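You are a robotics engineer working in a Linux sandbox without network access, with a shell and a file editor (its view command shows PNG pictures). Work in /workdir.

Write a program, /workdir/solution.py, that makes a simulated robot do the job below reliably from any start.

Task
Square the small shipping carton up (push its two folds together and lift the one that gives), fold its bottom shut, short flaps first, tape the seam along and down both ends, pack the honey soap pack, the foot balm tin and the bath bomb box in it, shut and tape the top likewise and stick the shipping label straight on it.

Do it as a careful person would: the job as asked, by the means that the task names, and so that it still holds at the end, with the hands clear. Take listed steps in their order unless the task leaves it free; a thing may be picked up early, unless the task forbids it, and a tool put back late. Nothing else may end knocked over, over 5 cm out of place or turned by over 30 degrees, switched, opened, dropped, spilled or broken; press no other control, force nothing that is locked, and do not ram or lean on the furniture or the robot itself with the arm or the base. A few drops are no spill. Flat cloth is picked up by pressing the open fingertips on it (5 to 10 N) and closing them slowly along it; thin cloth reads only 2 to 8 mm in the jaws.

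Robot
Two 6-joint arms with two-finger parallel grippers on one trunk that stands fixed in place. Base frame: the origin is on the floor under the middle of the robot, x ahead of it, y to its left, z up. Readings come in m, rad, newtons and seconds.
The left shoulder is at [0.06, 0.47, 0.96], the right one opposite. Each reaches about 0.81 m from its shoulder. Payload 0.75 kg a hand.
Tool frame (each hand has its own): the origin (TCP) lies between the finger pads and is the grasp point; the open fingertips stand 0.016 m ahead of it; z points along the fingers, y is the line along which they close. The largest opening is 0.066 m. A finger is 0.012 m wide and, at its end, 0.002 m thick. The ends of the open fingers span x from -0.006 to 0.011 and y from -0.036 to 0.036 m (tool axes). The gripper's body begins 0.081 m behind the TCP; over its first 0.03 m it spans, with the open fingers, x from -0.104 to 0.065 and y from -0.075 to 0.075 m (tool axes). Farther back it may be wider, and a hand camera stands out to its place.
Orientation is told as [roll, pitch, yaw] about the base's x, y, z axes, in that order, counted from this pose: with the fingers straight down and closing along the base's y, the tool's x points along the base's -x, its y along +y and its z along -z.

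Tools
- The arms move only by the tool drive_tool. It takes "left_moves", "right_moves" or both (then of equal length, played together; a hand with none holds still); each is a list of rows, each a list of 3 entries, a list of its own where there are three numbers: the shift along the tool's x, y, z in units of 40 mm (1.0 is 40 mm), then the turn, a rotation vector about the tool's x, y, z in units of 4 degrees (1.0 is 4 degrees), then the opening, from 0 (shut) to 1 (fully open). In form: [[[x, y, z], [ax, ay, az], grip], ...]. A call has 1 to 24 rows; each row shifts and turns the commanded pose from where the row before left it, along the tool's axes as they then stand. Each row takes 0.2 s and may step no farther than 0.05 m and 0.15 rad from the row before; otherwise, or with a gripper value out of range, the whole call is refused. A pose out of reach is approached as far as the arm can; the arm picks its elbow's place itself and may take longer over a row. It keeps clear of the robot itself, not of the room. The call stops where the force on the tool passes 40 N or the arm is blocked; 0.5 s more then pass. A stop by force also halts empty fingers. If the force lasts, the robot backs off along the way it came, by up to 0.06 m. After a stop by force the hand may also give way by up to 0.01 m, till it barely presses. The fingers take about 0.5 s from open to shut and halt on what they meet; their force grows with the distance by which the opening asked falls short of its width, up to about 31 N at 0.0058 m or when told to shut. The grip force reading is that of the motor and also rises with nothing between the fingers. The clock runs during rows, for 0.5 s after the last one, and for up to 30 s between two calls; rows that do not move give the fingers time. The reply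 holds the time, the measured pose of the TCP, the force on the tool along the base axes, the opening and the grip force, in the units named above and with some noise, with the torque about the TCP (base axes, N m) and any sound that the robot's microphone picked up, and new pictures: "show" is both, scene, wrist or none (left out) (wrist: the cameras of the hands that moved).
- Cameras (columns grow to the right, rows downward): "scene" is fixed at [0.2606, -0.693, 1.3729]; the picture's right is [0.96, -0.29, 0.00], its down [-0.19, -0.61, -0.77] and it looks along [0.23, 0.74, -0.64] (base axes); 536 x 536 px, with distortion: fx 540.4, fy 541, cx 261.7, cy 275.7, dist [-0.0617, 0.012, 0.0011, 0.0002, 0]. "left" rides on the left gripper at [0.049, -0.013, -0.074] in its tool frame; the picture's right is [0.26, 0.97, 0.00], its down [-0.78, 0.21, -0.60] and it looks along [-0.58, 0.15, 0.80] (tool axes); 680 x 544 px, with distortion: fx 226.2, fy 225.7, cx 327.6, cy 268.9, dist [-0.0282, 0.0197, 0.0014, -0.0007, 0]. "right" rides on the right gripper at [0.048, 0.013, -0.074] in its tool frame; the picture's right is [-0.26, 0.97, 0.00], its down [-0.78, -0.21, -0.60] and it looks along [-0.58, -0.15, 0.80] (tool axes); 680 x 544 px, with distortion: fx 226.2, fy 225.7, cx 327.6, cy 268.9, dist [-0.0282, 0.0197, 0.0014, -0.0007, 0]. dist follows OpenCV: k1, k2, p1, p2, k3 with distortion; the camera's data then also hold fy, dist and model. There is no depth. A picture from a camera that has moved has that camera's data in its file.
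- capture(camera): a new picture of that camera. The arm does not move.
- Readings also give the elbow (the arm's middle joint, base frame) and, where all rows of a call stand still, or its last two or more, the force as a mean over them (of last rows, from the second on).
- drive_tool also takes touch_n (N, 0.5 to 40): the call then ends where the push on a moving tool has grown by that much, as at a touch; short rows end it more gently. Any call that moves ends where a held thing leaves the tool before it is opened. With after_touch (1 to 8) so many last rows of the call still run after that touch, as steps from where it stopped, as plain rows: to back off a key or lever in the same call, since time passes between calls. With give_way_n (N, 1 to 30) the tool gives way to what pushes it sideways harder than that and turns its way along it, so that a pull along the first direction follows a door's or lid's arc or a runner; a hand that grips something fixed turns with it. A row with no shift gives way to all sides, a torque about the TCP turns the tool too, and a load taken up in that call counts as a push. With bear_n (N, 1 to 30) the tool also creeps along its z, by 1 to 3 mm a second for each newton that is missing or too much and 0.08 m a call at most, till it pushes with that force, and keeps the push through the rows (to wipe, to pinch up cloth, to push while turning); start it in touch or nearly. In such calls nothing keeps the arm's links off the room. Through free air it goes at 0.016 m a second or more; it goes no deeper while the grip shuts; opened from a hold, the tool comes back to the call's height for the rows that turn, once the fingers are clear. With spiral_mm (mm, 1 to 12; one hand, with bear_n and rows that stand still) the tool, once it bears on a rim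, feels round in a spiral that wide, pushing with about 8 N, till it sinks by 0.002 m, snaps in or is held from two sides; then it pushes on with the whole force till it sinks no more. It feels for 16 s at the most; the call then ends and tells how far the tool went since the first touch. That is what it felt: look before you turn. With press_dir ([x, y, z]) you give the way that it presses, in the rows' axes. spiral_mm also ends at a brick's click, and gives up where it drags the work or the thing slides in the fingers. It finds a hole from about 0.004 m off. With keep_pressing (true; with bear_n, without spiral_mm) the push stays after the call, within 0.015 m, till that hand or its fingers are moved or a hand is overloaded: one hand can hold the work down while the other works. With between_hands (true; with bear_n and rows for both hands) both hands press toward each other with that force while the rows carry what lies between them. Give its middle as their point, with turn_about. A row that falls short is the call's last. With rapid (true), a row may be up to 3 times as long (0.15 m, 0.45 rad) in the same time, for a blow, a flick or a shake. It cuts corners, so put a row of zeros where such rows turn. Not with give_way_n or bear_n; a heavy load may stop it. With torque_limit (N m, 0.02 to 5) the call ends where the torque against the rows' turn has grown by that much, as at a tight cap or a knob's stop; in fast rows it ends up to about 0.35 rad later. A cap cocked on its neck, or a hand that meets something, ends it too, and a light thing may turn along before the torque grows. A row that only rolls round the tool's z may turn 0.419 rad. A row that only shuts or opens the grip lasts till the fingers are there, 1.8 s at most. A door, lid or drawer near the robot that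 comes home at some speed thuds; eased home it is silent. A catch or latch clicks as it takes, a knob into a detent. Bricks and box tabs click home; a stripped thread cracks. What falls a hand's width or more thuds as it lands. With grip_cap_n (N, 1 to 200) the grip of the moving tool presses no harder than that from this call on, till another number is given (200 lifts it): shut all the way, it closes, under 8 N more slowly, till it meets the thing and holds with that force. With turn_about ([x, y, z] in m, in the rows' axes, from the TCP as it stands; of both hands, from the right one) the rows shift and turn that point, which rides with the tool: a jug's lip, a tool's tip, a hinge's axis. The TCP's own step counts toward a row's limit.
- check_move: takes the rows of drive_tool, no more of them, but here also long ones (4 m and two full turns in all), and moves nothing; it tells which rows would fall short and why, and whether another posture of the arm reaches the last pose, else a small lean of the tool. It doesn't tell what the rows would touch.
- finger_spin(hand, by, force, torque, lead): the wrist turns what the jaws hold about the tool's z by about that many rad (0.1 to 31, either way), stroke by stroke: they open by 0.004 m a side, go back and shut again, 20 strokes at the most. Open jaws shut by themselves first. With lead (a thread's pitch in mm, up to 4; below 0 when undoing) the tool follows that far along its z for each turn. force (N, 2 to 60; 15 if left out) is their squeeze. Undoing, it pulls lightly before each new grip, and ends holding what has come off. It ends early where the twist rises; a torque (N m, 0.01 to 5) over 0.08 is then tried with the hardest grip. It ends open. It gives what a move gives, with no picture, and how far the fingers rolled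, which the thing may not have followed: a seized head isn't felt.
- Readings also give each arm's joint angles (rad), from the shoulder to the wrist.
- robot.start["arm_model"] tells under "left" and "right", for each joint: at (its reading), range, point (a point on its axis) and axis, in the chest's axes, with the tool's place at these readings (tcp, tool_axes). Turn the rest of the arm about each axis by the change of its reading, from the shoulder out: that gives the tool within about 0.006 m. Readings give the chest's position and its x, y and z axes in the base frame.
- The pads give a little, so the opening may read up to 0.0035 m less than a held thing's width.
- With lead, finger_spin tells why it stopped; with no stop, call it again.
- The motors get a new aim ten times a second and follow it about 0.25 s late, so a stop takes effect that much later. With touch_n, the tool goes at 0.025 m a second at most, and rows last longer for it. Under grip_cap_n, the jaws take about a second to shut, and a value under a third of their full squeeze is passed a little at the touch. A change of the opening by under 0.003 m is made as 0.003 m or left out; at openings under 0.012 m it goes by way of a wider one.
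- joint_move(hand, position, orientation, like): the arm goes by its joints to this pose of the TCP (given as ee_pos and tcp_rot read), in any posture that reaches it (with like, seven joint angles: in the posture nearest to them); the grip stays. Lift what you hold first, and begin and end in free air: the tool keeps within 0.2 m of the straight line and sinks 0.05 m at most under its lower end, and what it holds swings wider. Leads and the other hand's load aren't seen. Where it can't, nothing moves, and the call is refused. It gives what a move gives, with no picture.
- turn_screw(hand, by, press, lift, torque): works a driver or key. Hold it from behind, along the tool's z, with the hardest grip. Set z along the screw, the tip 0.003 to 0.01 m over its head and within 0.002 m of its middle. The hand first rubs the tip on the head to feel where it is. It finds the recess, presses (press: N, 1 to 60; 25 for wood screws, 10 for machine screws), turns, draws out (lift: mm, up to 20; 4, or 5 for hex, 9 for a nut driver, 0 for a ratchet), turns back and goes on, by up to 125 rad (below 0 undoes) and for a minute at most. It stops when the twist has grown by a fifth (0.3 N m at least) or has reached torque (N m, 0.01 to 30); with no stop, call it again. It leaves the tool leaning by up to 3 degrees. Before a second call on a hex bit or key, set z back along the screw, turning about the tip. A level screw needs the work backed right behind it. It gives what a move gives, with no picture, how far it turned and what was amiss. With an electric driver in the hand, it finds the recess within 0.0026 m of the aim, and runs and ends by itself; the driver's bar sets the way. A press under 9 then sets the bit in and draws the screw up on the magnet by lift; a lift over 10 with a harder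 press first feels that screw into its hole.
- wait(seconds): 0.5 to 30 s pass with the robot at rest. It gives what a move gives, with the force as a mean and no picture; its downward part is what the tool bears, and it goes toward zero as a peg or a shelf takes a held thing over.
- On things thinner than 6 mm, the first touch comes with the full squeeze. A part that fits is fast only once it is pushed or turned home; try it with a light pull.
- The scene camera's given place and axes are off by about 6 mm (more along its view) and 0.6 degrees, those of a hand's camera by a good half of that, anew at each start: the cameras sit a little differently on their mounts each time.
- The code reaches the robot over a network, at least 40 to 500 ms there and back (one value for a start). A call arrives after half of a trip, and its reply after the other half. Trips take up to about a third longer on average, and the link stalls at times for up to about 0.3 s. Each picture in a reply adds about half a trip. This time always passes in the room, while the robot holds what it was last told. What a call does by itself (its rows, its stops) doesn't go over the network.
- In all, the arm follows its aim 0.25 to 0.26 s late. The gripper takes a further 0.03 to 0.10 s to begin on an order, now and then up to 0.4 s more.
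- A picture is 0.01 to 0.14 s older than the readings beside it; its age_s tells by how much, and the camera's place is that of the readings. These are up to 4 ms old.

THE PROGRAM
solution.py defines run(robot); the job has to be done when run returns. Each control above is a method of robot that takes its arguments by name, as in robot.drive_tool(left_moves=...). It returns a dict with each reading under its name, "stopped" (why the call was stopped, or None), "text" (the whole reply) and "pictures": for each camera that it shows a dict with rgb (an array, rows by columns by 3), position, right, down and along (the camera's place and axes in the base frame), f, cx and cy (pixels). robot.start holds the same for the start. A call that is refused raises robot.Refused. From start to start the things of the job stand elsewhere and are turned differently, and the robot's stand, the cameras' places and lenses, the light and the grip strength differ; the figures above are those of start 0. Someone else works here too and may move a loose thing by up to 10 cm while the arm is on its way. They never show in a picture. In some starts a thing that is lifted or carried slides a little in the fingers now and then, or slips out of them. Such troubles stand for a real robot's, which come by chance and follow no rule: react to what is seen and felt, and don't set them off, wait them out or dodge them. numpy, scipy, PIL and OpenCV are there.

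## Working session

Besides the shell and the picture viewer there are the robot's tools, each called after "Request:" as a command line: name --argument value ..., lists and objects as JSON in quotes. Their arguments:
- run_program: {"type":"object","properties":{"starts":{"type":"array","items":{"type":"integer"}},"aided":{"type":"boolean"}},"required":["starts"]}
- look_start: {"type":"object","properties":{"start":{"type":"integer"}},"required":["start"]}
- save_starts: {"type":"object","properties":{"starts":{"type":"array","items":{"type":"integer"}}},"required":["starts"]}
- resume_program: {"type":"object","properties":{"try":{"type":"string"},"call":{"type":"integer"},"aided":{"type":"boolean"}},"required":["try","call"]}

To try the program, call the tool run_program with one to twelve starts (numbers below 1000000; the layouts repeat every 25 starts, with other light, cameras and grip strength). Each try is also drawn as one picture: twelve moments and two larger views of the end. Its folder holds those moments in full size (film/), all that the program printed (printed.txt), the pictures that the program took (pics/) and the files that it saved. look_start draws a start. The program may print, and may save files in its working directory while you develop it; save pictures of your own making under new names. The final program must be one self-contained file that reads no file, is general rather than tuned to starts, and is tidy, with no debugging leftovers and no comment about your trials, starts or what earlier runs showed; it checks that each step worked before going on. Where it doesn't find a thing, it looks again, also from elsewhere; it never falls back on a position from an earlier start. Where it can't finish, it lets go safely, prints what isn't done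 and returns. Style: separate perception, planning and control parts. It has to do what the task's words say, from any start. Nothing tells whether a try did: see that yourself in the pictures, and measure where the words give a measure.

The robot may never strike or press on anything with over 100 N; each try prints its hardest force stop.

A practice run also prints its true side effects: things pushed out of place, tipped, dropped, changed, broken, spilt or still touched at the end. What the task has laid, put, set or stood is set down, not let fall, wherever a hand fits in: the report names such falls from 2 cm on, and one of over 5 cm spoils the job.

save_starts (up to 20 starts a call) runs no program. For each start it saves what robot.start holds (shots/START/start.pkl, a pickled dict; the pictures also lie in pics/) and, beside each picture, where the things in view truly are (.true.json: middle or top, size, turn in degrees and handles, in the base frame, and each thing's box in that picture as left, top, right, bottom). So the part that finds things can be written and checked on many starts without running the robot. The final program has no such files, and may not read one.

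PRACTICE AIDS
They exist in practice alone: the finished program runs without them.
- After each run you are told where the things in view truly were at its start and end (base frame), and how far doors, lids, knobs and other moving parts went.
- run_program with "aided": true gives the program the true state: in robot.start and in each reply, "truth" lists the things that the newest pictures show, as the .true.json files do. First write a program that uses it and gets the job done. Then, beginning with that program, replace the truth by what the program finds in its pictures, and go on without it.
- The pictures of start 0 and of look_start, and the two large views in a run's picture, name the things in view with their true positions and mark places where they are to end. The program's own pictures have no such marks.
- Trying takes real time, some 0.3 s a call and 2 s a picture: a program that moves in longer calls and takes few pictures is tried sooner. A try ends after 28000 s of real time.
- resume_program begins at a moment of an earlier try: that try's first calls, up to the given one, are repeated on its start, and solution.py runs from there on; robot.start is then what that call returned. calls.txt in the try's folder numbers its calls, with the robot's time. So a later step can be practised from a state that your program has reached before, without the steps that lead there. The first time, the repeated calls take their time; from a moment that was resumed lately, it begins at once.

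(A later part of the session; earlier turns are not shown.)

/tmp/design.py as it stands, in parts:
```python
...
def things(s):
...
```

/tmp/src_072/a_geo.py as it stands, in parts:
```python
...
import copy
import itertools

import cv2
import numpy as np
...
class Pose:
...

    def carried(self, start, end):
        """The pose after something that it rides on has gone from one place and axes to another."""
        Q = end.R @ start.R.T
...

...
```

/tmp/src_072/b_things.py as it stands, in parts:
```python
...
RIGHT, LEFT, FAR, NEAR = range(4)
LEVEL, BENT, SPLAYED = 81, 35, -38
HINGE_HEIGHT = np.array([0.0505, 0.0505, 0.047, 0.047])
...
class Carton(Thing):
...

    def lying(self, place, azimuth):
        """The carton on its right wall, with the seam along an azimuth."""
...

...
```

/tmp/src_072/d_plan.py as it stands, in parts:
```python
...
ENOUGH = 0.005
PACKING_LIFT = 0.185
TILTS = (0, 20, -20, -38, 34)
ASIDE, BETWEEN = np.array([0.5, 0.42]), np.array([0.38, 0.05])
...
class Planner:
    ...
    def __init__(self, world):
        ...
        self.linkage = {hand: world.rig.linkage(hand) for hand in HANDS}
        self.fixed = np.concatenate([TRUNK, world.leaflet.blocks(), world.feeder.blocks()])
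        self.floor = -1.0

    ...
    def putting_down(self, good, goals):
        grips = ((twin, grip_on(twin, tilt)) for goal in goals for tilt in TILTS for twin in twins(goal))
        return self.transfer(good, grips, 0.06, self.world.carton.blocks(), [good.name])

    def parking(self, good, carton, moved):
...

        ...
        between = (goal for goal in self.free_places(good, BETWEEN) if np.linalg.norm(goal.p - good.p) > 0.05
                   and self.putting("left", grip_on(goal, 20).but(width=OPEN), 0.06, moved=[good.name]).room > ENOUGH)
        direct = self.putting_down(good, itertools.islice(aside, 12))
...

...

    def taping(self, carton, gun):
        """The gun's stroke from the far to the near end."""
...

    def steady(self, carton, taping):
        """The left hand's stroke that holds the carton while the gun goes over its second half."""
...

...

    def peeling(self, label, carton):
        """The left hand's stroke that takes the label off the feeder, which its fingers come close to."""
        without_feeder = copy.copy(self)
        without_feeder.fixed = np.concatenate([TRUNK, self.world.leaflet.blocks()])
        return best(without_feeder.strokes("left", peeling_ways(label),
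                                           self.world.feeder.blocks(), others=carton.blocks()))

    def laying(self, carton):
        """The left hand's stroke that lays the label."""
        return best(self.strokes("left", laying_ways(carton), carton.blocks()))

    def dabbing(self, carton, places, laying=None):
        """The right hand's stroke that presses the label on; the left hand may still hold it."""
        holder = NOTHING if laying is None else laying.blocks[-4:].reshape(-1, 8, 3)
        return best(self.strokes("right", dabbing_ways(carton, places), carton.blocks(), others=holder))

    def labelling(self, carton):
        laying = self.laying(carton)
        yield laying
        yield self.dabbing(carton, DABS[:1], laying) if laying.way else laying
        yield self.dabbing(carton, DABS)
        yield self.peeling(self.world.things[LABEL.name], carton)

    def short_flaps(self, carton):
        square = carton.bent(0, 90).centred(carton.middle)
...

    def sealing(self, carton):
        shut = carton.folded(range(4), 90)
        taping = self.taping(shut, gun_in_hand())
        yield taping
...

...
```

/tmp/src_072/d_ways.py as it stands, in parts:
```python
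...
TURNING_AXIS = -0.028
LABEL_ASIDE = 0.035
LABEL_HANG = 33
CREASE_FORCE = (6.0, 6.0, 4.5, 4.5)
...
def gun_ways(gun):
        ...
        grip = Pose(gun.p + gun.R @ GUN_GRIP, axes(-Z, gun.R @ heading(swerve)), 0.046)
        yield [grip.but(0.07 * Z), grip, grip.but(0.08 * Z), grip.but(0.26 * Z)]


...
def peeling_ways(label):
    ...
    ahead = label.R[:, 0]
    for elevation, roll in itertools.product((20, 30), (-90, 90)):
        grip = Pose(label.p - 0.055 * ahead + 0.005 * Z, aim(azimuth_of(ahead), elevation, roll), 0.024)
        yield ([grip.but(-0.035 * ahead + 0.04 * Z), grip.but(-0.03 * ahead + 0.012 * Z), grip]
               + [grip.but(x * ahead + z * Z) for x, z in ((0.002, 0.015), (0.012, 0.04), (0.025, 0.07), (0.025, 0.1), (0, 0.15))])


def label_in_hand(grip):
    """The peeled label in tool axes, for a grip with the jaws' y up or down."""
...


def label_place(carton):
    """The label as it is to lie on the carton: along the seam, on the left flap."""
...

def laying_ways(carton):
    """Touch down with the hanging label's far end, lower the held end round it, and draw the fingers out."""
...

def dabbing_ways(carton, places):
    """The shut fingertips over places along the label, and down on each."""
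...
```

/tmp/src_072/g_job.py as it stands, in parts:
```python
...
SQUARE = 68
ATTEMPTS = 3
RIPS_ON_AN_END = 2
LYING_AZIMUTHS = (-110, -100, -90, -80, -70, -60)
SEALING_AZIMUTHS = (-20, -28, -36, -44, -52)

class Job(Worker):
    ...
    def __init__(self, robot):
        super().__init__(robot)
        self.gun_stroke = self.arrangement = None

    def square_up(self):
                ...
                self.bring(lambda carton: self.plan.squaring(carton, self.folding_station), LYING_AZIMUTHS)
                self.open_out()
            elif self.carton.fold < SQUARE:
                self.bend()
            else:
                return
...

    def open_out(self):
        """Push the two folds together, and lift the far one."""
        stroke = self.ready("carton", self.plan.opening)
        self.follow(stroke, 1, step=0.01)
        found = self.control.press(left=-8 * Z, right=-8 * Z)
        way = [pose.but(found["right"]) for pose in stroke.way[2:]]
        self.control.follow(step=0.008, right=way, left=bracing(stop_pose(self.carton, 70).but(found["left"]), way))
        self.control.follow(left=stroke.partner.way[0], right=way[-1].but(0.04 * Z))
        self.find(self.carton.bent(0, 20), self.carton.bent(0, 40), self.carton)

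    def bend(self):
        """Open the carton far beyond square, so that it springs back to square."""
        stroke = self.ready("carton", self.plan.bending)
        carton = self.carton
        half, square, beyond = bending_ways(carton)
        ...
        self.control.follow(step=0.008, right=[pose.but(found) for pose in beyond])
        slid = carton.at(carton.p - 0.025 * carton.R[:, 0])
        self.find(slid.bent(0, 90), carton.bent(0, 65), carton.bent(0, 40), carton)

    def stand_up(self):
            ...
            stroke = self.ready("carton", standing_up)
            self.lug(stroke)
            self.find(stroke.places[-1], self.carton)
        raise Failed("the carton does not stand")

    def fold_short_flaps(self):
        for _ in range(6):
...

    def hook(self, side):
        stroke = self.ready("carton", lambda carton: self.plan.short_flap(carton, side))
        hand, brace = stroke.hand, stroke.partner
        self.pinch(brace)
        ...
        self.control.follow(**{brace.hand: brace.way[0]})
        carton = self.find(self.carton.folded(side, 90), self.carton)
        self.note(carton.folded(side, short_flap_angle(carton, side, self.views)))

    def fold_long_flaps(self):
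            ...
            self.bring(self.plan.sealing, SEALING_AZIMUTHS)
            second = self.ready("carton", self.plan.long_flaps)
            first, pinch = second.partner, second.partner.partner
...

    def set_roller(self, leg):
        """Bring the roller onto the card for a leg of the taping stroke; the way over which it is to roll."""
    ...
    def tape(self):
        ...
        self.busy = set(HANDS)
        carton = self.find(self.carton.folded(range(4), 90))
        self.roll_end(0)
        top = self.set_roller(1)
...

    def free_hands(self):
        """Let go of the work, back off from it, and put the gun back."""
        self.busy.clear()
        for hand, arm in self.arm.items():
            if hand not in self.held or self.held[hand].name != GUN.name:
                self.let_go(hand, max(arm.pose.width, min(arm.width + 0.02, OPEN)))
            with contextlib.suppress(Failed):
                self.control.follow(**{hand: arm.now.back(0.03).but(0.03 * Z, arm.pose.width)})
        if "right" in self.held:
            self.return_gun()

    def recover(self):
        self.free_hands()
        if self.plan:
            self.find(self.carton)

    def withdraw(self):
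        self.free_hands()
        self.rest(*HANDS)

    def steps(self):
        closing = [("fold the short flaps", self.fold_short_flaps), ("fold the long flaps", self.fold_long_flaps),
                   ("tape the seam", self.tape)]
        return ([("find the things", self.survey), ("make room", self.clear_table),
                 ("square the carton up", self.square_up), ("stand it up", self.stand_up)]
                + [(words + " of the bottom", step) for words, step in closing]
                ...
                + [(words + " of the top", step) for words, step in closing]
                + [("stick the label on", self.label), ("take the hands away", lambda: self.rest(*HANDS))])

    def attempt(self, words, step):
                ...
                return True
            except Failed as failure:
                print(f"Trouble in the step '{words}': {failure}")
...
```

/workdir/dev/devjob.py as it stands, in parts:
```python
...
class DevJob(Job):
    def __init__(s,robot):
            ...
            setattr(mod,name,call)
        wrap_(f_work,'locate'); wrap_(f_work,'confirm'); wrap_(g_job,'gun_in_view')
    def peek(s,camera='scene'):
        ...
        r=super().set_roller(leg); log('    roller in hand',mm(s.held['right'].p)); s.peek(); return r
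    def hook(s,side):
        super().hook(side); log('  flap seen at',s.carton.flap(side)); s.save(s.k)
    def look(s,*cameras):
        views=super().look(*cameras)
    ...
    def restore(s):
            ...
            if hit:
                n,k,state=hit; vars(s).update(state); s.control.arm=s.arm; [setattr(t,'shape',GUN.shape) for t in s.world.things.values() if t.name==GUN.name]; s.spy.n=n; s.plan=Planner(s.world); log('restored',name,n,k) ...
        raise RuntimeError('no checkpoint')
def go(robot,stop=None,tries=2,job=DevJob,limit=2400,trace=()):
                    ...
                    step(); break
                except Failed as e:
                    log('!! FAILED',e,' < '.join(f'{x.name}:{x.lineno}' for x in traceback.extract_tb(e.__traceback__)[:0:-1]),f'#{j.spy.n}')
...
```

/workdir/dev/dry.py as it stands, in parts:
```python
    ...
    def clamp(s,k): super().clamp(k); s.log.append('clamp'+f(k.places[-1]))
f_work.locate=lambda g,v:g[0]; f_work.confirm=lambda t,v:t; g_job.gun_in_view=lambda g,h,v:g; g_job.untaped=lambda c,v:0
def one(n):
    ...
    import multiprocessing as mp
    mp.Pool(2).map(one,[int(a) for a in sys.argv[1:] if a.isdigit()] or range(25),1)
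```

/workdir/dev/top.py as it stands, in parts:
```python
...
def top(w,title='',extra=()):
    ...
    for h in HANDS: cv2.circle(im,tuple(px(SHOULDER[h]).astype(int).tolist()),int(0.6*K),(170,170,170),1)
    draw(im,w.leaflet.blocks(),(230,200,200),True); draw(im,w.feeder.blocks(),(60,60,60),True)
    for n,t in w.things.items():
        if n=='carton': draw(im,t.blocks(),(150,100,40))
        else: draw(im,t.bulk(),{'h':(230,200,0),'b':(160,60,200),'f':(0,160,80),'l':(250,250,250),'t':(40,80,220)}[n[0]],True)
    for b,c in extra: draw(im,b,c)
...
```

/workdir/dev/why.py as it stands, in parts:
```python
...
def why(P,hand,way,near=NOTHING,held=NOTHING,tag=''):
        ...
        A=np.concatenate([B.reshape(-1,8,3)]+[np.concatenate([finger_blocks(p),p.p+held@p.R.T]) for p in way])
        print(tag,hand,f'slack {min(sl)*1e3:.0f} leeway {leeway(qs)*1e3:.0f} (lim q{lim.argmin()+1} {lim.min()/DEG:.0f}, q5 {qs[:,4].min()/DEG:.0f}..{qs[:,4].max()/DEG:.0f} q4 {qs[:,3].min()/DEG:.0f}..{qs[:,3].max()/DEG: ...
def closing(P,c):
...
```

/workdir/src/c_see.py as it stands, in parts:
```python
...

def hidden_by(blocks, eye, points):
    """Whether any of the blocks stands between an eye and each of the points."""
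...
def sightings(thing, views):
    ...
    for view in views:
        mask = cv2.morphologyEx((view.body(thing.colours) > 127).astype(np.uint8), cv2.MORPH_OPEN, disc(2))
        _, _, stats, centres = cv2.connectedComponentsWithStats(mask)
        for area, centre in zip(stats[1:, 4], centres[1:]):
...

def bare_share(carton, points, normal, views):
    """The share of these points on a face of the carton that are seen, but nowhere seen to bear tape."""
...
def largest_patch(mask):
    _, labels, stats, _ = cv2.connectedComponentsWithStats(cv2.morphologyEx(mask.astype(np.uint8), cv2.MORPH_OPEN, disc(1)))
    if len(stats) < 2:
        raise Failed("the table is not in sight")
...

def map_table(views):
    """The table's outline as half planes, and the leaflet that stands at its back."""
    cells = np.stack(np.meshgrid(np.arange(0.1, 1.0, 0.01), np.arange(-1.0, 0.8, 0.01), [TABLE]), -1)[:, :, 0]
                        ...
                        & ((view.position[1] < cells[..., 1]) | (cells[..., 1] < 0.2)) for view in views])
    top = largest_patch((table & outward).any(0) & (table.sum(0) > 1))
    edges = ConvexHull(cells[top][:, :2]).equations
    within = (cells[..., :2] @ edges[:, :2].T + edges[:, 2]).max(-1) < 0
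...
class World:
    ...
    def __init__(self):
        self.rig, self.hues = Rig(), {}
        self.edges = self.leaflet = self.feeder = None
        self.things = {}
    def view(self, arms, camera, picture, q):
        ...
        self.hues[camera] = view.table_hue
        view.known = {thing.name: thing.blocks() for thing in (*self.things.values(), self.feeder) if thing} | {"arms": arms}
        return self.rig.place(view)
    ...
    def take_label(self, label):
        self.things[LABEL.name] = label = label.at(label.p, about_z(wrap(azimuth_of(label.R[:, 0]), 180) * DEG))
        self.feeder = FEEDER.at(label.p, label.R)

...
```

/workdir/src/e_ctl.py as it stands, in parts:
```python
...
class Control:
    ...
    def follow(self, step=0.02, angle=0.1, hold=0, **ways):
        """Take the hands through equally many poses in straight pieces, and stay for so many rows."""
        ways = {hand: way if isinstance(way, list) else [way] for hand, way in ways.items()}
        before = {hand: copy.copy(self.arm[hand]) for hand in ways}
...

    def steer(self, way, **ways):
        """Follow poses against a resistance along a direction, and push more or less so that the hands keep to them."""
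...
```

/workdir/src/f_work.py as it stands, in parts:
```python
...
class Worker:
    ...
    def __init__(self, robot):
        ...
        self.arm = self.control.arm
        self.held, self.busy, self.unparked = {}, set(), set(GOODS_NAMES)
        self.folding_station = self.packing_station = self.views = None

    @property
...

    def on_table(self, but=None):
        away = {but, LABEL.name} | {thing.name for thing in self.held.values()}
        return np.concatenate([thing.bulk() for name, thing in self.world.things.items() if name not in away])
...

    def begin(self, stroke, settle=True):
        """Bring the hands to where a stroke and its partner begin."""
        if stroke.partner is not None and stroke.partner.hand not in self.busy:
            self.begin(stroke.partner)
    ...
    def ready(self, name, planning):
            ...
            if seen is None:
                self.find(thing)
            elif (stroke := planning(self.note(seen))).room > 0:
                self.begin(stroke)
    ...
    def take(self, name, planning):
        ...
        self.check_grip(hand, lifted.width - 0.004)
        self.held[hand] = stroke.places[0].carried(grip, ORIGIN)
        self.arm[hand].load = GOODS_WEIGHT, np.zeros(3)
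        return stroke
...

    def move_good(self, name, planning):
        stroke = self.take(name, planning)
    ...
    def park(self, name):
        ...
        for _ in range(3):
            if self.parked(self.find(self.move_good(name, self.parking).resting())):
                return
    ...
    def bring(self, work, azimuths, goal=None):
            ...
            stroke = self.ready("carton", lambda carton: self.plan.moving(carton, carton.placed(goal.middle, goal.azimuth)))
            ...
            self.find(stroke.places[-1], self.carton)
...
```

View /tmp/a.png

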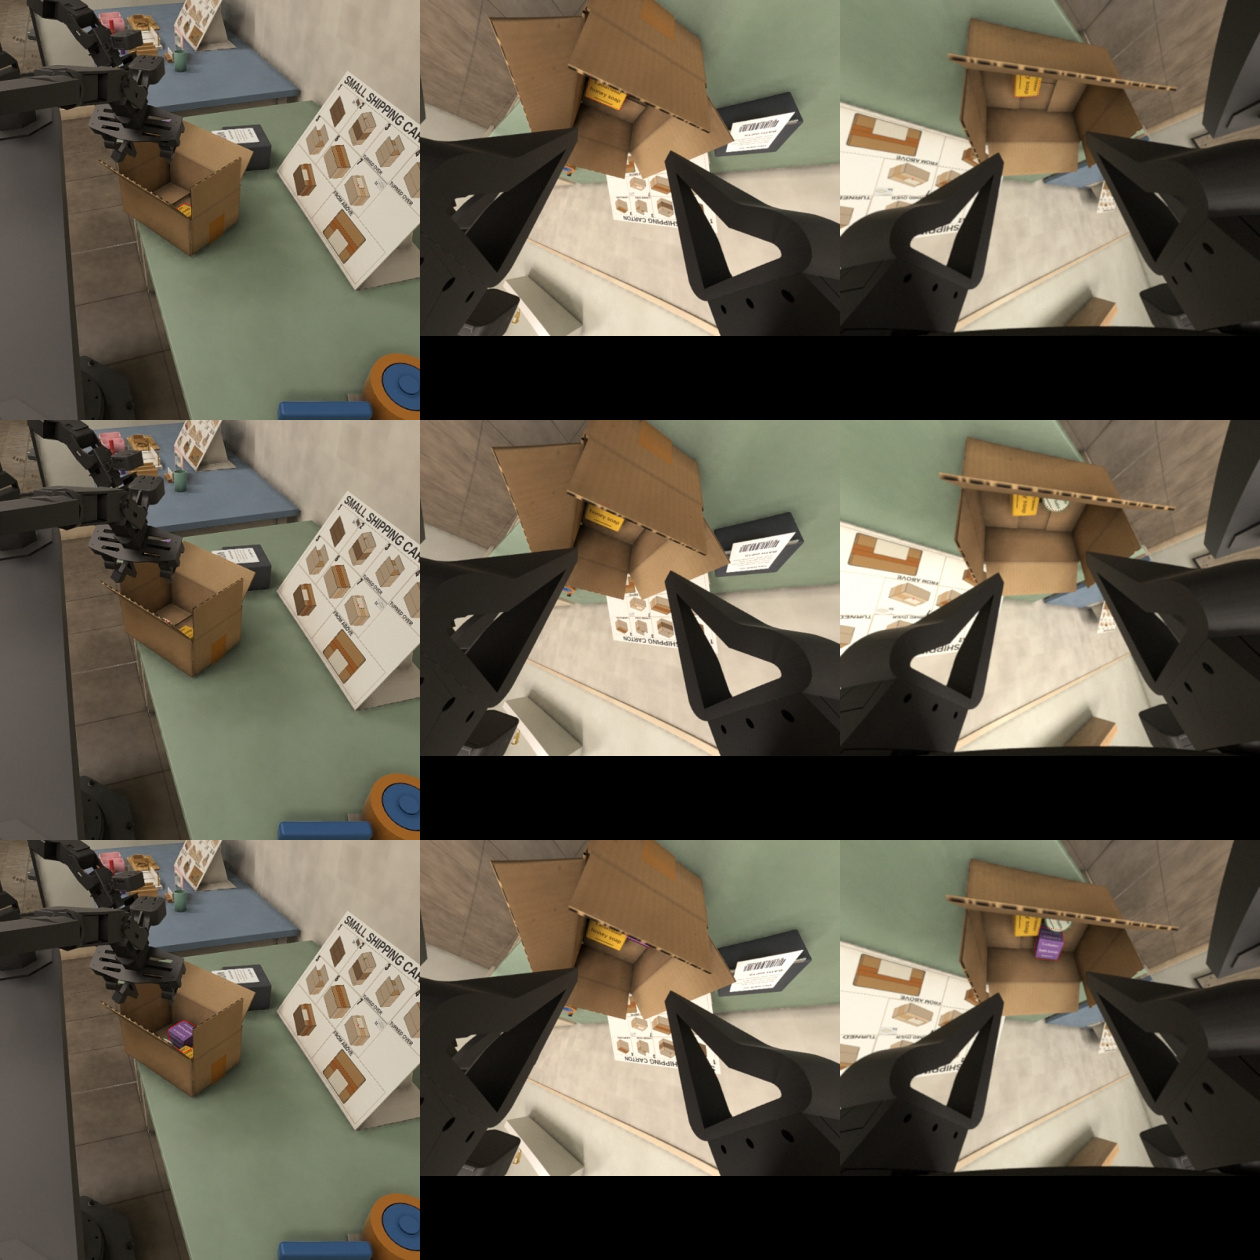

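```bash
cd /workdir && export OMP_NUM_THREADS=1 && PYTHONPATH=dev python3 - <<'E'
from ed import *
# ---- things
p='src/b_things.py'
sub(p,'''    def carried(self, start, end):
        """The thing after the hand''','''    def lies(self):
        """The ways in which the thing may lie after a fall: as it did, or else, a box of goods, on its side."""
        if self.name not in GOODS_NAMES or not self.symmetry:
            return [self]
        return [self, Thing(self.name, self.colours, self.shape[..., (0, 2, 1)], 180).at(self.p, self.R).resting()]

    def carried(self, start, end):
        """The thing after the hand''')
sub(p,'''    def lying(self, place, azimuth):''','''    def inside(self):
        return block(self.middle, LENGTH / 2 * self.R[:, 0], WIDTH / 2 * self.across, HINGE_HEIGHT[FAR] * self.R[:, 2])

    def lying(self, place, azimuth):''')
# ---- perception
p='src/c_see.py'
sub(p,'''def bare_share(''','''def shows_inside(carton, good, views):
    """Whether a hand's camera sees the colours of one of the goods within the carton."""
    return any((view.mask(*good.colours) & view.shadow_of(carton.inside()[None])).sum() > 80
               for view in views if view.camera in HANDS and view.position[2] > carton.top)


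def bare_share(''')
sub(p,'''def map_table(views):
    """The table's outline as half planes, and the leaflet that stands at its back."""''','''def map_table(views, carton):
    """The table's outline as half planes, and the leaflet that stands at its back. The flat carton may part it in two."""''')
sub(p,'''    top = largest_patch((table & outward).any(0) & (table.sum(0) > 1))
''','''    top = (table & outward).any(0) & (table.sum(0) > 1)
    top = opened(top, 1) & largest_patch(top | (np.linalg.norm(cells - carton.middle, axis=-1) < 0.22))
''')
sub(p,'''    _, labels, stats, _ = cv2.connectedComponentsWithStats(cv2.morphologyEx(mask.astype(np.uint8), cv2.MORPH_OPEN, disc(1)))
''','''    _, labels, stats, _ = cv2.connectedComponentsWithStats(opened(mask, 1).astype(np.uint8))
''')
sub(p,'''        mask = cv2.morphologyEx((view.body(thing.colours) > 127).astype(np.uint8), cv2.MORPH_OPEN, disc(2))
        _, _, stats, centres = cv2.connectedComponentsWithStats(mask)''','''        _, _, stats, centres = cv2.connectedComponentsWithStats(opened(view.body(thing.colours) > 127, 2).astype(np.uint8))''')
sub(p,'''def hidden_by(''','''def opened(mask, radius):
    return cv2.morphologyEx(mask.astype(np.uint8), cv2.MORPH_OPEN, disc(radius)) > 0


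def hidden_by(''')
sub(p,"map_table(views)\n            self.things","map_table(views, self.carton)\n            self.things")
sub(p,"self.edges = self.leaflet = self.feeder = None","self.edges = self.leaflet = None")
sub(p,'for thing in (*self.things.values(), self.feeder) if thing}','for thing in self.things.values() if thing}')
sub(p,"        self.feeder = FEEDER.at(label.p, label.R)","        self.things[FEEDER.name] = FEEDER.at(label.p, label.R)")
# ---- ways
p='src/d_ways.py'
sub(p,"LABEL_ASIDE = 0.035\n","LABEL_ASIDE = 0.032\nLABEL_DROOP = 13 * DEG\n")
sub(p,"yield [grip.but(0.07 * Z), grip, grip.but(0.08 * Z), grip.but(0.26 * Z)]","yield [grip.but(0.07 * Z), grip, grip.but(0.26 * Z)]")
cut(p,'''    for elevation, roll in itertools.product((20, 30), (-90, 90)):
        grip = Pose(label.p''','''        yield ([grip.but(-0.035''','''    for swerve, elevation, roll in itertools.product((0, -20, -35, 20), (20, 30), (-90, 90)):
        R = aim(azimuth_of(ahead), elevation, roll)
        grip = Pose(label.p - 0.055 * ahead + 0.005 * Z, R @ about_y(swerve * DEG * np.sign(R[2, 1])), 0.024)
''')
cut(p,"def label_in_hand(","def label_place",'''def label_in_hand(label, grip):
    """The peeled label in tool axes: it stands out from between the pads, and droops."""
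    R = label.R @ about_y(np.arccos(abs(grip.R[2, 1])) + LABEL_DROOP)
    return label.at(grip.p + 0.055 * R[:, 0], R).carried(grip, ORIGIN)


''')
cut(p,"def laying_ways(","def dabbing_ways",'''def laying_way(carton, label):
    """Touch down with the far end of a label given in tool axes, lower the held end round it, and draw the fingers out."""
    seam, end = carton.R[:, 0], label_place(carton).p + 0.057 * carton.R[:, 0]
    R = carton.R @ about_y(LABEL_HANG * DEG) @ label.R.T
    arc = [Pose(end + 0.111 * (np.sin(a * DEG) * Z - np.cos(a * DEG) * seam) + 0.002 * Z, R, 0.0) for a in steps(LABEL_HANG, 6, 9)]
    loose = arc[-1].but(0.004 * Z, 0.012)
    return [arc[0].but(0.04 * Z)] + arc + [loose, loose.but(-0.04 * seam + 0.006 * Z), loose.but(-0.05 * seam + 0.07 * Z)]


''')
# ---- planning
p='src/d_plan.py'
sub(p,"PACKING_LIFT = 0.185\nTILTS = (0, 20, -20, -38, 34)","PARKING_LIFT, PACKING_LIFT = 0.1, 0.185\nTILTS = (0, 20, -20, -38, 34, 50)")
sub(p,'''        self.fixed = np.concatenate([TRUNK, world.leaflet.blocks(), world.feeder.blocks()])
        self.floor = -1.0''','''        self.fixed = np.concatenate([TRUNK, world.leaflet.blocks()])
        self.gun = gun_in_hand()
        self.floor = -1.0''')
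sub(p,"return self.transfer(good, grips, 0.06,","return self.transfer(good, grips, PARKING_LIFT,")
sub(p,"grip_on(goal, 20).but(width=OPEN), 0.06, moved","grip_on(goal, 20).but(width=OPEN), PARKING_LIFT, moved")
cut(p,"    def taping(self, carton, gun):","    def steady(",'''    def taping(self, carton):
        """The gun's stroke from the far to the near end, as the gun was last seen to hang."""
        way = [pose for coming, rolling in tape_ways(carton, self.gun) for pose in coming + rolling]
        return best(self.strokes("right", [way], carton.blocks(), held=self.gun.bulk(), moved=[GUN.name]))

''')
sub(p,"taping = self.taping(shut, gun_in_hand())","taping = self.taping(shut)")
cut(p,"    def peeling(self","    def dabbing(",'''    def peeling(self, label, carton):
        """The left hand's stroke that takes the label off the feeder, in a grip with which it can be laid, too."""
        def with_laying(stroke):
            if stroke.room > max(self.floor, 0.0):
                laying = self.laying(carton, label_in_hand(label, stroke.way[2]))
                stroke.room = min(stroke.room, laying.room, self.dabbing(carton, DABS[:1], laying).room if laying.way else 0.0)
            return stroke

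        feeder = self.world.things[FEEDER.name].blocks()
        return best(map(with_laying, self.strokes("left", peeling_ways(label), feeder, others=carton.blocks(), moved=[FEEDER.name])), 0.008)

    def laying(self, carton, label):
        return best(self.strokes("left", [laying_way(carton, label)], carton.blocks()))

''')
cut(p,"    def labelling(self","    def short_flaps(",'''    def labelling(self, carton):
        yield self.dabbing(carton, DABS)
        yield self.peeling(self.world.things[LABEL.name], carton)

''')
# ---- control
p='src/e_ctl.py'
cut(p,'''        ways = {hand: way if isinstance(way, list)''',"    def steer(",'''        paths = {hand: [self.arm[hand].pose] for hand in ways}
        for poses in zip(*(way if isinstance(way, list) else [way] for way in ways.values())):
            pieces = [(path, path[-1], pose) for path, pose in zip(paths.values(), poses)]
            count = max(1, *(int(np.ceil(size - 1e-6)) for _, a, b in pieces for size in (
                (np.linalg.norm(b.p - a.p) + GIVE * np.linalg.norm(b.push - a.push)) / step,
                np.linalg.norm(turn_vector(a.R.T @ b.R)) / angle)))
            for path, a, b in pieces:
                path += [a.toward(b, (i + 1) / count) for i in range(count)]
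        self.drive({hand: path[1:] + hold * path[-1:] for hand, path in paths.items()})

    def drive(self, paths):
        """Send a row for each pose. Where a call ends because card has passed from between open fingers, go on."""
        before = {hand: copy.copy(self.arm[hand]) for hand in paths}
        try:
            rows = {hand: [self.arm[hand].row(pose) for pose in path] for hand, path in paths.items()}
        except Failed:
            for hand, arm in before.items():
                vars(self.arm[hand]).update(vars(arm))
            raise
        for first in range(0, max(map(len, rows.values())), ROWS_PER_CALL):
            reading = self.robot.drive_tool(**{hand + "_moves": moves[first:first + ROWS_PER_CALL] for hand, moves in rows.items()})
            try:
                self.take(reading, paths)
            except Failed:
                left = re.search(r"row (\\d+) \\((left|right) hand\\): the held thing left", reading["stopped"])
                if not left or left[2] not in paths or paths[left[2]][first + int(left[1]) - 1].width == 0:
                    raise
                return self.drive({hand: path[first + int(left[1]):] or path[-1:] for hand, path in paths.items()})

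''')
sub('src/a_geo.py',"import itertools\n","import itertools\nimport re\n")
# ---- shared work
p='src/f_work.py'
sub(p,'''        self.held, self.busy, self.unparked = {}, set(), set(GOODS_NAMES)
        self.folding_station = self.packing_station = self.views = None
''','''        self.held, self.way_back, self.busy, self.unparked = {}, {}, set(), set(GOODS_NAMES)
        self.folding_station = self.packing_station = self.views = None
        self.outcomes = ()
''')
sub(p,'''    def on_table(self, but=None):
        away = {but, LABEL.name} |''','''    def on_table(self):
        away = {LABEL.name} |''')
sub(p,'''    def begin(self, stroke, settle=True):
        """Bring the hands to where a stroke and its partner begin."""
''','''    def find_carton(self):
        self.find(*self.outcomes, self.carton)
        self.outcomes = ()

    @contextlib.contextmanager
    def changing(self, *outcomes):
        """Work that should leave the carton in one of these states, the likeliest first; a look tells in which."""
        self.outcomes = outcomes
        yield
        self.find_carton()

    def begin(self, stroke, settle=True):
        """Bring the hands to where a stroke and its partner begin."""
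        if stroke.way is None:
            raise Failed("the work is out of reach")
''')
sub(p,"                self.find(thing)\n","                self.find(*thing.lies())\n")
sub(p,'''        self.held[hand] = stroke.places[0].carried(grip, ORIGIN)
''','''        self.held[hand], self.way_back[hand] = stroke.places[0].carried(grip, ORIGIN), stroke
''')
sub(p,'''    def move_good(self''','''    def put_back(self, hand):
        """Lower what a hand holds onto the place that it was taken from."""
        arm, stroke = self.arm[hand], self.way_back[hand]
        above, grip, high = stroke.way[:3]
        self.travel(hand, stroke.postures[2])
        self.control.settle(hand)
        self.control.follow(**{hand: grip.toward(high, 0.5).but(width=0.0)})
        arm.load = min(arm.load, GUN_HALF_LIFTED, key=lambda load: load[0])
        self.control.follow(step=0.008, **{hand: grip.but(0.004 * Z, 0.0)})
        arm.load = None
        self.let_go(hand, grip.width)
        self.control.follow(**{hand: above.but(0.04 * Z)})

    def move_good(self''')
sub(p,'''            (self.drag if self.carton.flat else self.clamp if self.carton.shut else self.lug)(stroke)
            self.find(stroke.places[-1], self.carton)
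''','''            with self.changing(stroke.places[-1]):
                (self.drag if self.carton.flat else self.clamp if self.carton.shut else self.lug)(stroke)
''')
sub(p,"if self.parked(self.find(self.move_good(name, self.parking).resting())):","if self.parked(self.find(*self.move_good(name, self.parking).resting().lies())):")
E
python3 - <<'E'
import sys,re; sys.path.insert(0,'/workdir/dev')
from lk import *
for s in (0,2,12,18):
    L=load(f'072_start{s}'); text=open(f'/workdir/runs/072_start{s}/log.txt').read(); a,b=(int(re.search(f'== {k} .*#(\d+)',text)[1]) for k in (8,9))
    for o in L:
        if o['name']=='locate' and a<o['call']<=b and o['args'][0][0].name=='carton':
            V=views(o); c=o['result']; print(s,o['call'],[[int((v.mask(*g.colours)&v.shadow_of(c.inside()[None])).sum()) for v in V[1:]] for g in GOODS])
E
```

```text
0 767 [[0, 0], [1, 0], [0, 0]]
0 803 [[0, 0], [0, 0], [0, 0]]
0 827 [[0, 0], [0, 0], [0, 0]]
0 854 [[1910, 1350], [0, 0], [0, 0]]
0 881 [[1550, 1336], [0, 421], [0, 0]]
0 908 [[1790, 1328], [0, 389], [152, 1904]]
2 714 [[0, 0], [0, 0], [0, 0]]
2 750 [[0, 0], [0, 0], [0, 0]]
2 777 [[0, 0], [0, 0], [0, 0]]
2 802 [[0, 1388], [0, 0], [0, 0]]
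2 832 [[0, 1400], [435, 519], [0, 0]]
2 858 [[0, 1404], [394, 527], [1266, 2163]]
12 752 [[0, 0], [0, 0], [0, 0]]
12 788 [[0, 0], [0, 0], [0, 0]]
12 813 [[0, 0], [0, 0], [0, 0]]
12 841 [[0, 1524], [0, 0], [0, 0]]
12 868 [[0, 1462], [646, 747], [0, 0]]
12 895 [[0, 1454], [658, 752], [1408, 2277]]
18 816 [[0, 0], [10, 0], [0, 0]]
18 858 [[0, 0], [0, 0], [0, 0]]
18 883 [[0, 0], [0, 0], [0, 0]]
18 911 [[0, 1386], [0, 0], [0, 0]]
18 941 [[0, 1342], [526, 679], [0, 0]]
18 969 [[0, 1333], [487, 695], [1478, 2141]]<stdin>:4: SyntaxWarning: invalid escape sequence '\d'
```

```bash
cd /workdir && export OMP_NUM_THREADS=1 && PYTHONPATH=dev python3 - <<'E'
from ed import *
p='src/g_job.py'
sub(p,"ATTEMPTS = 3","ATTEMPTS = 5")
sub(p,"self.gun_stroke = self.arrangement = None","self.gun_home = self.arrangement = None")
sub(p,'''                self.open_out()
            elif self.carton.fold < SQUARE:
                self.bend()
''','''                stroke = self.ready("carton", self.plan.opening)
                with self.changing(self.carton.bent(0, 20), self.carton.bent(0, 40)):
                    self.open_out(stroke)
            elif self.carton.fold < SQUARE:
                stroke = self.ready("carton", self.plan.bending)
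                slid = self.carton.at(self.carton.p - 0.025 * self.carton.R[:, 0])
                with self.changing(slid.bent(0, 90), self.carton.bent(0, 65), self.carton.bent(0, 40)):
                    self.bend(stroke)
''')
sub(p,'''    def open_out(self):
        """Push the two folds together, and lift the far one."""
        stroke = self.ready("carton", self.plan.opening)
''','''    def open_out(self, stroke):
        """Push the two folds together, and lift the far one."""
''')
sub(p,"        self.find(self.carton.bent(0, 20), self.carton.bent(0, 40), self.carton)\n","")
sub(p,'''    def bend(self):
        """Open the carton far beyond square, so that it springs back to square."""
        stroke = self.ready("carton", self.plan.bending)
''','''    def bend(self, stroke):
        """Open the carton far beyond square, so that it springs back to square."""
''')
sub(p,'''        slid = carton.at(carton.p - 0.025 * carton.R[:, 0])
        self.find(slid.bent(0, 90), carton.bent(0, 65), carton.bent(0, 40), carton)
''','')
sub(p,'''            self.lug(stroke)
            self.find(stroke.places[-1], self.carton)
        raise Failed("the carton does not stand")''','''            with self.changing(stroke.places[-1]):
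                self.lug(stroke)
        raise Failed("the carton does not stand")''')
sub(p,'''                self.lug(stroke)
                self.find(stroke.places[-1].bent(0, 90))
            else:
                self.hook(sides[0])
''','''                with self.changing(stroke.places[-1].bent(0, 90)):
                    self.lug(stroke)
            else:
                stroke = self.ready("carton", lambda carton: self.plan.short_flap(carton, sides[0]))
                with self.changing(self.carton.folded(sides[0], 90)):
                    self.hook(stroke)
                self.note(self.carton.folded(sides[0], short_flap_angle(self.carton, sides[0], self.views)))
''')
sub(p,'''    def hook(self, side):
        stroke = self.ready("carton", lambda carton: self.plan.short_flap(carton, side))
''','''    def hook(self, stroke):
''')
sub(p,'''        carton = self.find(self.carton.folded(side, 90), self.carton)
        self.note(carton.folded(side, short_flap_angle(carton, side, self.views)))
''','')
cut(p,'''            second = self.ready("carton", self.plan.long_flaps)''',"    def set_roller(",'''            stroke = self.ready("carton", self.plan.long_flaps)
            with self.changing(*(self.carton.folded(sides, AJAR) for sides in ([RIGHT, LEFT], RIGHT, LEFT))):
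                self.fork(stroke.partner.partner, stroke.partner, stroke)
        raise Failed("the long flaps do not stay down")

    def fork(self, pinch, first, second):
        """Fold one long flap and then the other, and keep both down for a while."""
        if pinch:
            self.pinch(pinch)
        self.crease(first.hand, first.way[1:], braced=pinch is not None)
        self.control.press(0.006, **{first.hand: -8 * Z})
        if pinch:
            self.control.grip(left=PINCH_OPENING)
            self.control.follow(left=pinch.way[0])
        self.busy.add(first.hand)
        self.begin(second)
        self.crease(second.hand, second.way[1:])
        self.control.press(0.006, **{second.hand: -6 * Z})
        self.control.wait(4)
        self.busy.clear()
        self.control.follow(step=0.01, **{one.hand: one.way[-1].back(0.08).but(push=(0, 0, 0)) for one in (first, second)})

    def fetch_gun(self):
        arm, (_, grip, high) = self.arm["right"], self.ready(GUN.name, self.plan.fetching).way
        self.gun_home = self.gun_home or self.world.things[GUN.name]
        self.control.follow(step=0.01, right=grip)
        self.control.grip(right=0.0)
        self.check_grip("right", GUN_HANDLE)
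        self.held["right"], self.way_back["right"] = self.plan.gun, self.plan.fetching(self.gun_home)
        arm.load = GUN_HALF_LIFTED
        self.control.follow(step=0.01, right=grip.but(0.08 * Z, 0.0))
        arm.load = GUN_LIFTED
        self.control.follow(step=0.012, right=high.but(width=0.0))
        self.check_grip("right", GUN_HANDLE)

    def stow_gun(self):
        """See to it that the gun lies where it was first taken from, also if it has slipped out of the hand."""
        for _ in range(3):
            if "right" in self.held:
                self.put_back("right")
            gun = self.note(confirm(self.gun_home, self.look(*CAMERAS)) or self.find(self.gun_home))
            if np.linalg.norm(gun.blocks() - self.gun_home.blocks(), axis=-1).max() < 0.04:
                return
            self.fetch_gun()
        raise Failed("the tape gun is not in its place")

    def sight_gun(self):
        """Bring the gun upright to the carton's far end, and see how it hangs in the hand."""
        for _ in range(3):
            gun, stroke = self.plan.gun, self.plan.taping(self.carton.folded(range(4), 90))
            self.make_way(stroke)
            self.begin(stroke)
            self.busy, hand = {"right"}, self.arm["right"].now
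            self.held["right"] = self.plan.gun = gun_in_view(gun, hand, self.watch(gun.carried(ORIGIN, hand).p + 0.04 * Z))
            if self.plan.room_for(self.carton, self.plan.sealing) <= 0:
                raise Failed("the seam is out of reach as the tape gun hangs")
            if np.linalg.norm(self.plan.gun.p - gun.p) < 0.02:
                return
        raise Failed("the tape gun does not stay put in the hand")

''')
cut(p,'''        carton = self.find(self.carton.folded(range(4), 90))
        self.roll_end(0)''',"    def free_hands(",'''        self.outcomes = (self.carton.folded([RIGHT, LEFT], AJAR),)
        carton = self.find(self.carton.folded(range(4), 90))
        steady = self.plan.steady(carton, self.plan.taping(carton))
        self.roll_end(0)
        top = self.set_roller(1)
        self.control.follow(step=0.007, right=top[:2])
        self.busy = {"right"}
        self.control.follow(left=hold.way[0])
        self.begin(steady)
        self.follow(steady, slice(1, None), step=0.01)
        self.control.press(0.008, left=-12 * Z)
        for pose in top[2:]:
            self.control.follow(step=0.007, right=pose)
        self.roll_end(2)
        self.control.follow(step=0.012, right=tape_ways(carton, self.held["right"])[3][0])
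        self.control.follow(left=steady.way[1::-1])
        self.busy.clear()

    def finish_seam(self):
        """Put the gun away and look at the seam; where it is bare, tape it again."""
        for _ in range(3):
            self.stow_gun()
            self.find(self.carton.folded([RIGHT, LEFT], 90), self.carton.folded([RIGHT, LEFT], AJAR))
            if min(self.carton.flap([RIGHT, LEFT])) > LEVEL and untaped(self.carton, self.views) < 0.35:
                self.gun_home, self.outcomes = None, ()
                return
            self.tape()
        raise Failed("the tape does not lie on the seam")

    def turn_over(self):
        for _ in range(3):
            if not self.carton.shut:
                return
            self.bring(lambda carton: iter([self.plan.turning(carton)]), (-65, -50, -35, -20))
            stroke = self.ready("carton", self.plan.turning)
            with self.changing(stroke.places[-1].upended()):
                self.clamp(stroke)
        raise Failed("the carton does not turn over")

    def splay(self):
        """Bend the long flaps outward, to make room for the hand."""
        for _ in range(3):
            if max(self.carton.flap([RIGHT, LEFT])) < -25:
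                return
            self.bring(lambda carton: iter([self.plan.splaying(carton)]), (-60, -45, -30, -15, 0))
            stroke = self.ready("carton", self.plan.splaying)
            with self.changing(self.carton.folded([RIGHT, LEFT], SPLAYED)):
                self.lug(stroke)
        raise Failed("the long flaps do not stay open")

    def pack_one(self, name):
        def planning(good):
            return self.plan.packing_in(good, self.carton, self.arrangement)

        def packing(carton):
            yield Stroke(self.plan.arranging(carton, self.arrangement))
            yield self.plan.packing_in(self.world.things[name], carton, self.arrangement)

        if planning(self.world.things[name]).room <= 0 and not self.parked(self.world.things[name]):
            self.park(name)
        self.bring(packing, PACKING_AZIMUTHS, self.packing_station)
        good = self.move_good(name, planning)
        from_above = self.look(*HANDS)
        self.find_carton()
        if shows_inside(self.carton, good, from_above + self.views):
            del self.world.things[name]
        else:
            self.find(*good.resting().lies())

    def pack(self):
        self.splay()
        self.arrangement = self.arrangement or self.plan.arrangement(self.packing_station)
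        for name in 2 * GOODS_NAMES:
            if name in self.world.things:
                self.pack_one(name)
        if set(GOODS_NAMES) & set(self.world.things):
            raise Failed("not all goods are in the carton")

    def lay_label(self):
        self.world.take_label(self.find(self.world.things[LABEL.name]))
        self.bring(self.plan.labelling, (-45, -30, -15, 0, -60))
        peel = self.ready(LABEL.name, lambda label: self.plan.peeling(label, self.carton))
        self.control.follow(step=0.008, left=peel.way[1:3])
        self.control.grip(left=0.0)
        self.control.follow(step=0.006, left=[pose.but(width=0.0) for pose in peel.way[3:]])
        self.held["left"] = label_in_hand(self.world.things[LABEL.name], peel.way[2])
        lay = self.plan.laying(self.carton, self.held["left"])
        self.begin(lay)
        self.control.follow(step=0.005, left=lay.way[1:-3])
        self.busy.add("left")
        self.dab(self.plan.dabbing(self.carton, DABS[:1], lay), stay=True)
        self.let_go("left", lay.way[-3].width)
        self.control.follow(step=0.005, left=lay.way[-3:])
        self.busy.clear()
        self.control.follow(right=self.arm["right"].pose.but(0.03 * Z, push=(0, 0, 0)))

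    def press_label(self):
        self.rest("left")
        self.dab(self.plan.dabbing(self.carton, DABS))
        label = self.find(label_place(self.carton)).carried(label_place(self.carton), ORIGIN)
        if abs(wrap(azimuth_of(label.R[:, 0]), 180)) > 8 or np.linalg.norm(label.p) > 0.04:
            raise Failed("the label does not lie straight on the carton")

    def dab(self, stroke, stay=False):
        self.begin(stroke)
        for above, spot in zip(stroke.way[1::3], stroke.way[2::3]):
            self.control.follow(step=0.01, right=[above, spot])
            self.control.press(0.008, right=-8 * Z)
            if not stay:
                self.control.follow(right=above)

''')
cut(p,"    def free_hands(","    def withdraw(",'''    def free_hands(self):
        """Let go of the work, back off from it, and put back what is still held."""
        self.busy.clear()
        self.control.wait(1)
        for hand, arm in self.arm.items():
            if hand not in self.held or arm.width < EMPTY:
                self.let_go(hand, max(arm.pose.width, min(arm.width + 0.02, OPEN)))
            with contextlib.suppress(Failed):
                self.control.follow(**{hand: arm.now.back(0.03).but(0.03 * Z, arm.pose.width)})
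        for hand in list(self.held):
            self.put_back(hand)

    def recover(self):
        """After a failure, see where the carton and the things that were in the hands have got to."""
        handled = [self.world.things[thing.name] for thing in self.held.values()]
        self.free_hands()
        if self.plan:
            self.find_carton()
        for thing in handled:
            if thing.name in GOODS_NAMES and self.arrangement and shows_inside(self.carton, thing, self.views):
                del self.world.things[thing.name]
            else:
                self.find(*thing.lies())

''')
sub(p,'''                   ("tape the seam", self.tape)]''','''                   ("tape the seam", self.tape), ("put the gun back and check the seam", self.finish_seam)]''')
sub(p,'''                + [("stick the label on", self.label), ("take the hands away", lambda: self.rest(*HANDS))])''',
'''                + [("lay the label on the carton", self.lay_label), ("press the label on", self.press_label),
                   ("take the hands away", lambda: self.rest(*HANDS))])''')
sub(p,"            except Failed as failure:","            except (Failed, self.control.robot.Refused) as failure:")
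sub(p,"RIPS_ON_AN_END = 2\n","RIPS_ON_AN_END = 2\nEMPTY = 0.012\n")
sub('src/b_things.py',"LEVEL, BENT, SPLAYED = 81, 35, -38","LEVEL, AJAR, BENT, SPLAYED = 81, 52, 35, -38")
# dev
sub('dev/devjob.py',"""    def hook(s,side):
        super().hook(side); log('  flap seen at',s.carton.flap(side)); s.save(s.k)
""","")
sub('dev/devjob.py',"wrap_(f_work,'locate'); wrap_(f_work,'confirm'); wrap_(g_job,'gun_in_view')","""wrap_(f_work,'locate'); wrap_(f_work,'confirm'); wrap_(g_job,'confirm'); wrap_(g_job,'gun_in_view')
        def tell(name):
            real=getattr(c_see,name)
            def call(*a): r=real(*a); log(f'  {name} {r:.2f}'); return r
            setattr(g_job,name,call)
        tell('short_flap_angle'); tell('untaped'); tell('shows_inside')""")
sub('dev/devjob.py',"[setattr(t,'shape',GUN.shape) for t in s.world.things.values() if t.name==GUN.name]; s.spy.n=n; s.plan=Planner(s.world); log('restored',name,n,k); return k",
"s.spy.n=n; gun=getattr(s.plan,'gun',None); s.plan=Planner(s.world); s.plan.gun=gun or s.plan.gun\n                if 'gun_stroke' in state: s.world.things['feeder']=s.world.feeder; k+=(k>6)+(k>11)+(k>12); s.gun_home=s.world.things[GUN.name] if s.held else None; s.way_back['right']=s.gun_stroke and s.plan.fetching(s.world.things[GUN.name])\n                log('restored',name,n,k); return k")
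sub('dev/devjob.py',"                except Failed as e:","                except (Failed,robot.Refused) as e:")
sub('dev/dry.py',"g_job.untaped=lambda c,v:0","g_job.untaped=lambda c,v:0; g_job.confirm=f_work.confirm; g_job.shows_inside=lambda *a:True")
sub('dev/top.py',"draw(im,w.feeder.blocks(),(60,60,60),True)","pass")
sub('dev/top.py',"'t':(40,80,220)}[n[0]]","'t':(40,80,220)}[n[0]] if n!='feeder' else (60,60,60)")
sub('dev/why.py',"P.world.feeder.blocks()","P.world.things['feeder'].blocks()")
E
timeout 550 python3 dev/dry.py 3 17 23 13 2>&1 | cut -c1-600
```

```text
17 OK cpu 24 sim 1299 S(40,-2,-50) P(37,2,-45) | ho(49,40) ba(59,40) fo(37,10) fo(39,40) | drag(36,-15,-100) drag(35,-19,-100) | lug(40,-2,-50) | | lug(40,-4,-33) | | | clamp(40,-4,-103) | lug(36,1,-27) two(36,1,-27) lug(37,2,-45) ho(33,2) fo(37,-2) ba(41,2) | | lug(41,-1,-32) | | | | | |
3 OK cpu 24 sim 1342 S(41,-2,-65) P(41,4,-45) | ho(49,42) fo(59,42) ba(49,32) | drag(50,-23,-80) drag(48,-16,-80) | lug(41,-2,-65) | | lug(43,-3,-36) | | | clamp(43,-3,-106) | lug(42,-2,-42) two(42,-2,-42) lug(41,4,-45) ho(36,5) fo(40,0) ba(45,5) | | lug(41,3,-28) | | | clamp(41,-8,-30) | | |
13 OK cpu 19 sim 1291 S(42,-2,-45) P(38,2,-60) | ho(49,42) ba(59,42) fo(39,42) | drag(41,-23,-97) | lug(42,-2,-45) | | lug(42,-3,-34) | | | clamp(42,-3,-104) | lug(40,-12,-42) two(40,-12,-42) lug(38,2,-60) ho(34,3) fo(36,-2) ba(42,1) | | lug(40,-6,-41) | | | | | |
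23 OK cpu 65 sim 1407 S(34,1,-35) P(33,2,-50) | fo(49,42) ho(57,37) ba(44,50) | drag(32,-35,-102) drag(33,2,-102) | lug(34,1,-35) | | lug(34,1,-25) | | | clamp(34,4,-51) clamp(34,4,-121) | lug(38,7,-44) two(38,7,-44) ho(33,8) fo(37,3) ba(42,8) | | lug(31,-5,-84) lug(36,-17,-44) |21s | | clamp(34,-24,-31) | | |
```

```bash
cd /workdir && export OMP_NUM_THREADS=1 && cp -r src /tmp/src_dry && (sed 's/mp.Pool(2)/mp.Pool(1)/' dev/dry.py > /tmp/dry1.py; nohup python3 /tmp/dry1.py > /tmp/dry.txt 2>&1 &) ; cat > dev/x1.py <<'E'
from devjob import *
import d_ways,d_plan
class J(DevJob):
    def look(s,*c): return super().look(*c)
    def open_out(s,stroke):
        def show(tag):
            s.spy.capture(camera='scene'); c=s.carton; T=s.spy.truth
            r,l=(s.arm[h].now.tip for h in ('right','left'))
            log(tag,'R tip',mm((r-c.p)@c.R),'L tip',mm((l-c.p)@c.R),'push',ints(s.arm['right'].pose.push),against(c,T).split(' err')[-1].split(' [')[0])
        s.follow(stroke,1,step=0.01); show('outside')
        found=s.control.press(left=-8*Z,right=-8*Z); show('down')
        way=[p.but(found['right']) for p in stroke.way[2:]]
        left=bracing(stop_pose(s.carton,70).but(found['left']),way)
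        for k,(a,b) in enumerate(zip(way[:6],left)):
            s.control.follow(step=0.008,right=a,left=b); show(f'pose {k} aim '+mm((a.tip-s.carton.p)@s.carton.R))
        s.spy.capture(camera='right')
        raise RuntimeError('done')
E
cat > solution.py <<'E'
import os,sys
os.environ['OMP_NUM_THREADS']=os.environ['OPENBLAS_NUM_THREADS']='1'
sys.path.insert(0,'/workdir/dev')
import devjob,x1
def run(robot): devjob.go(robot,tries=1,job=x1.J)
E
```

```text
(no output)
```

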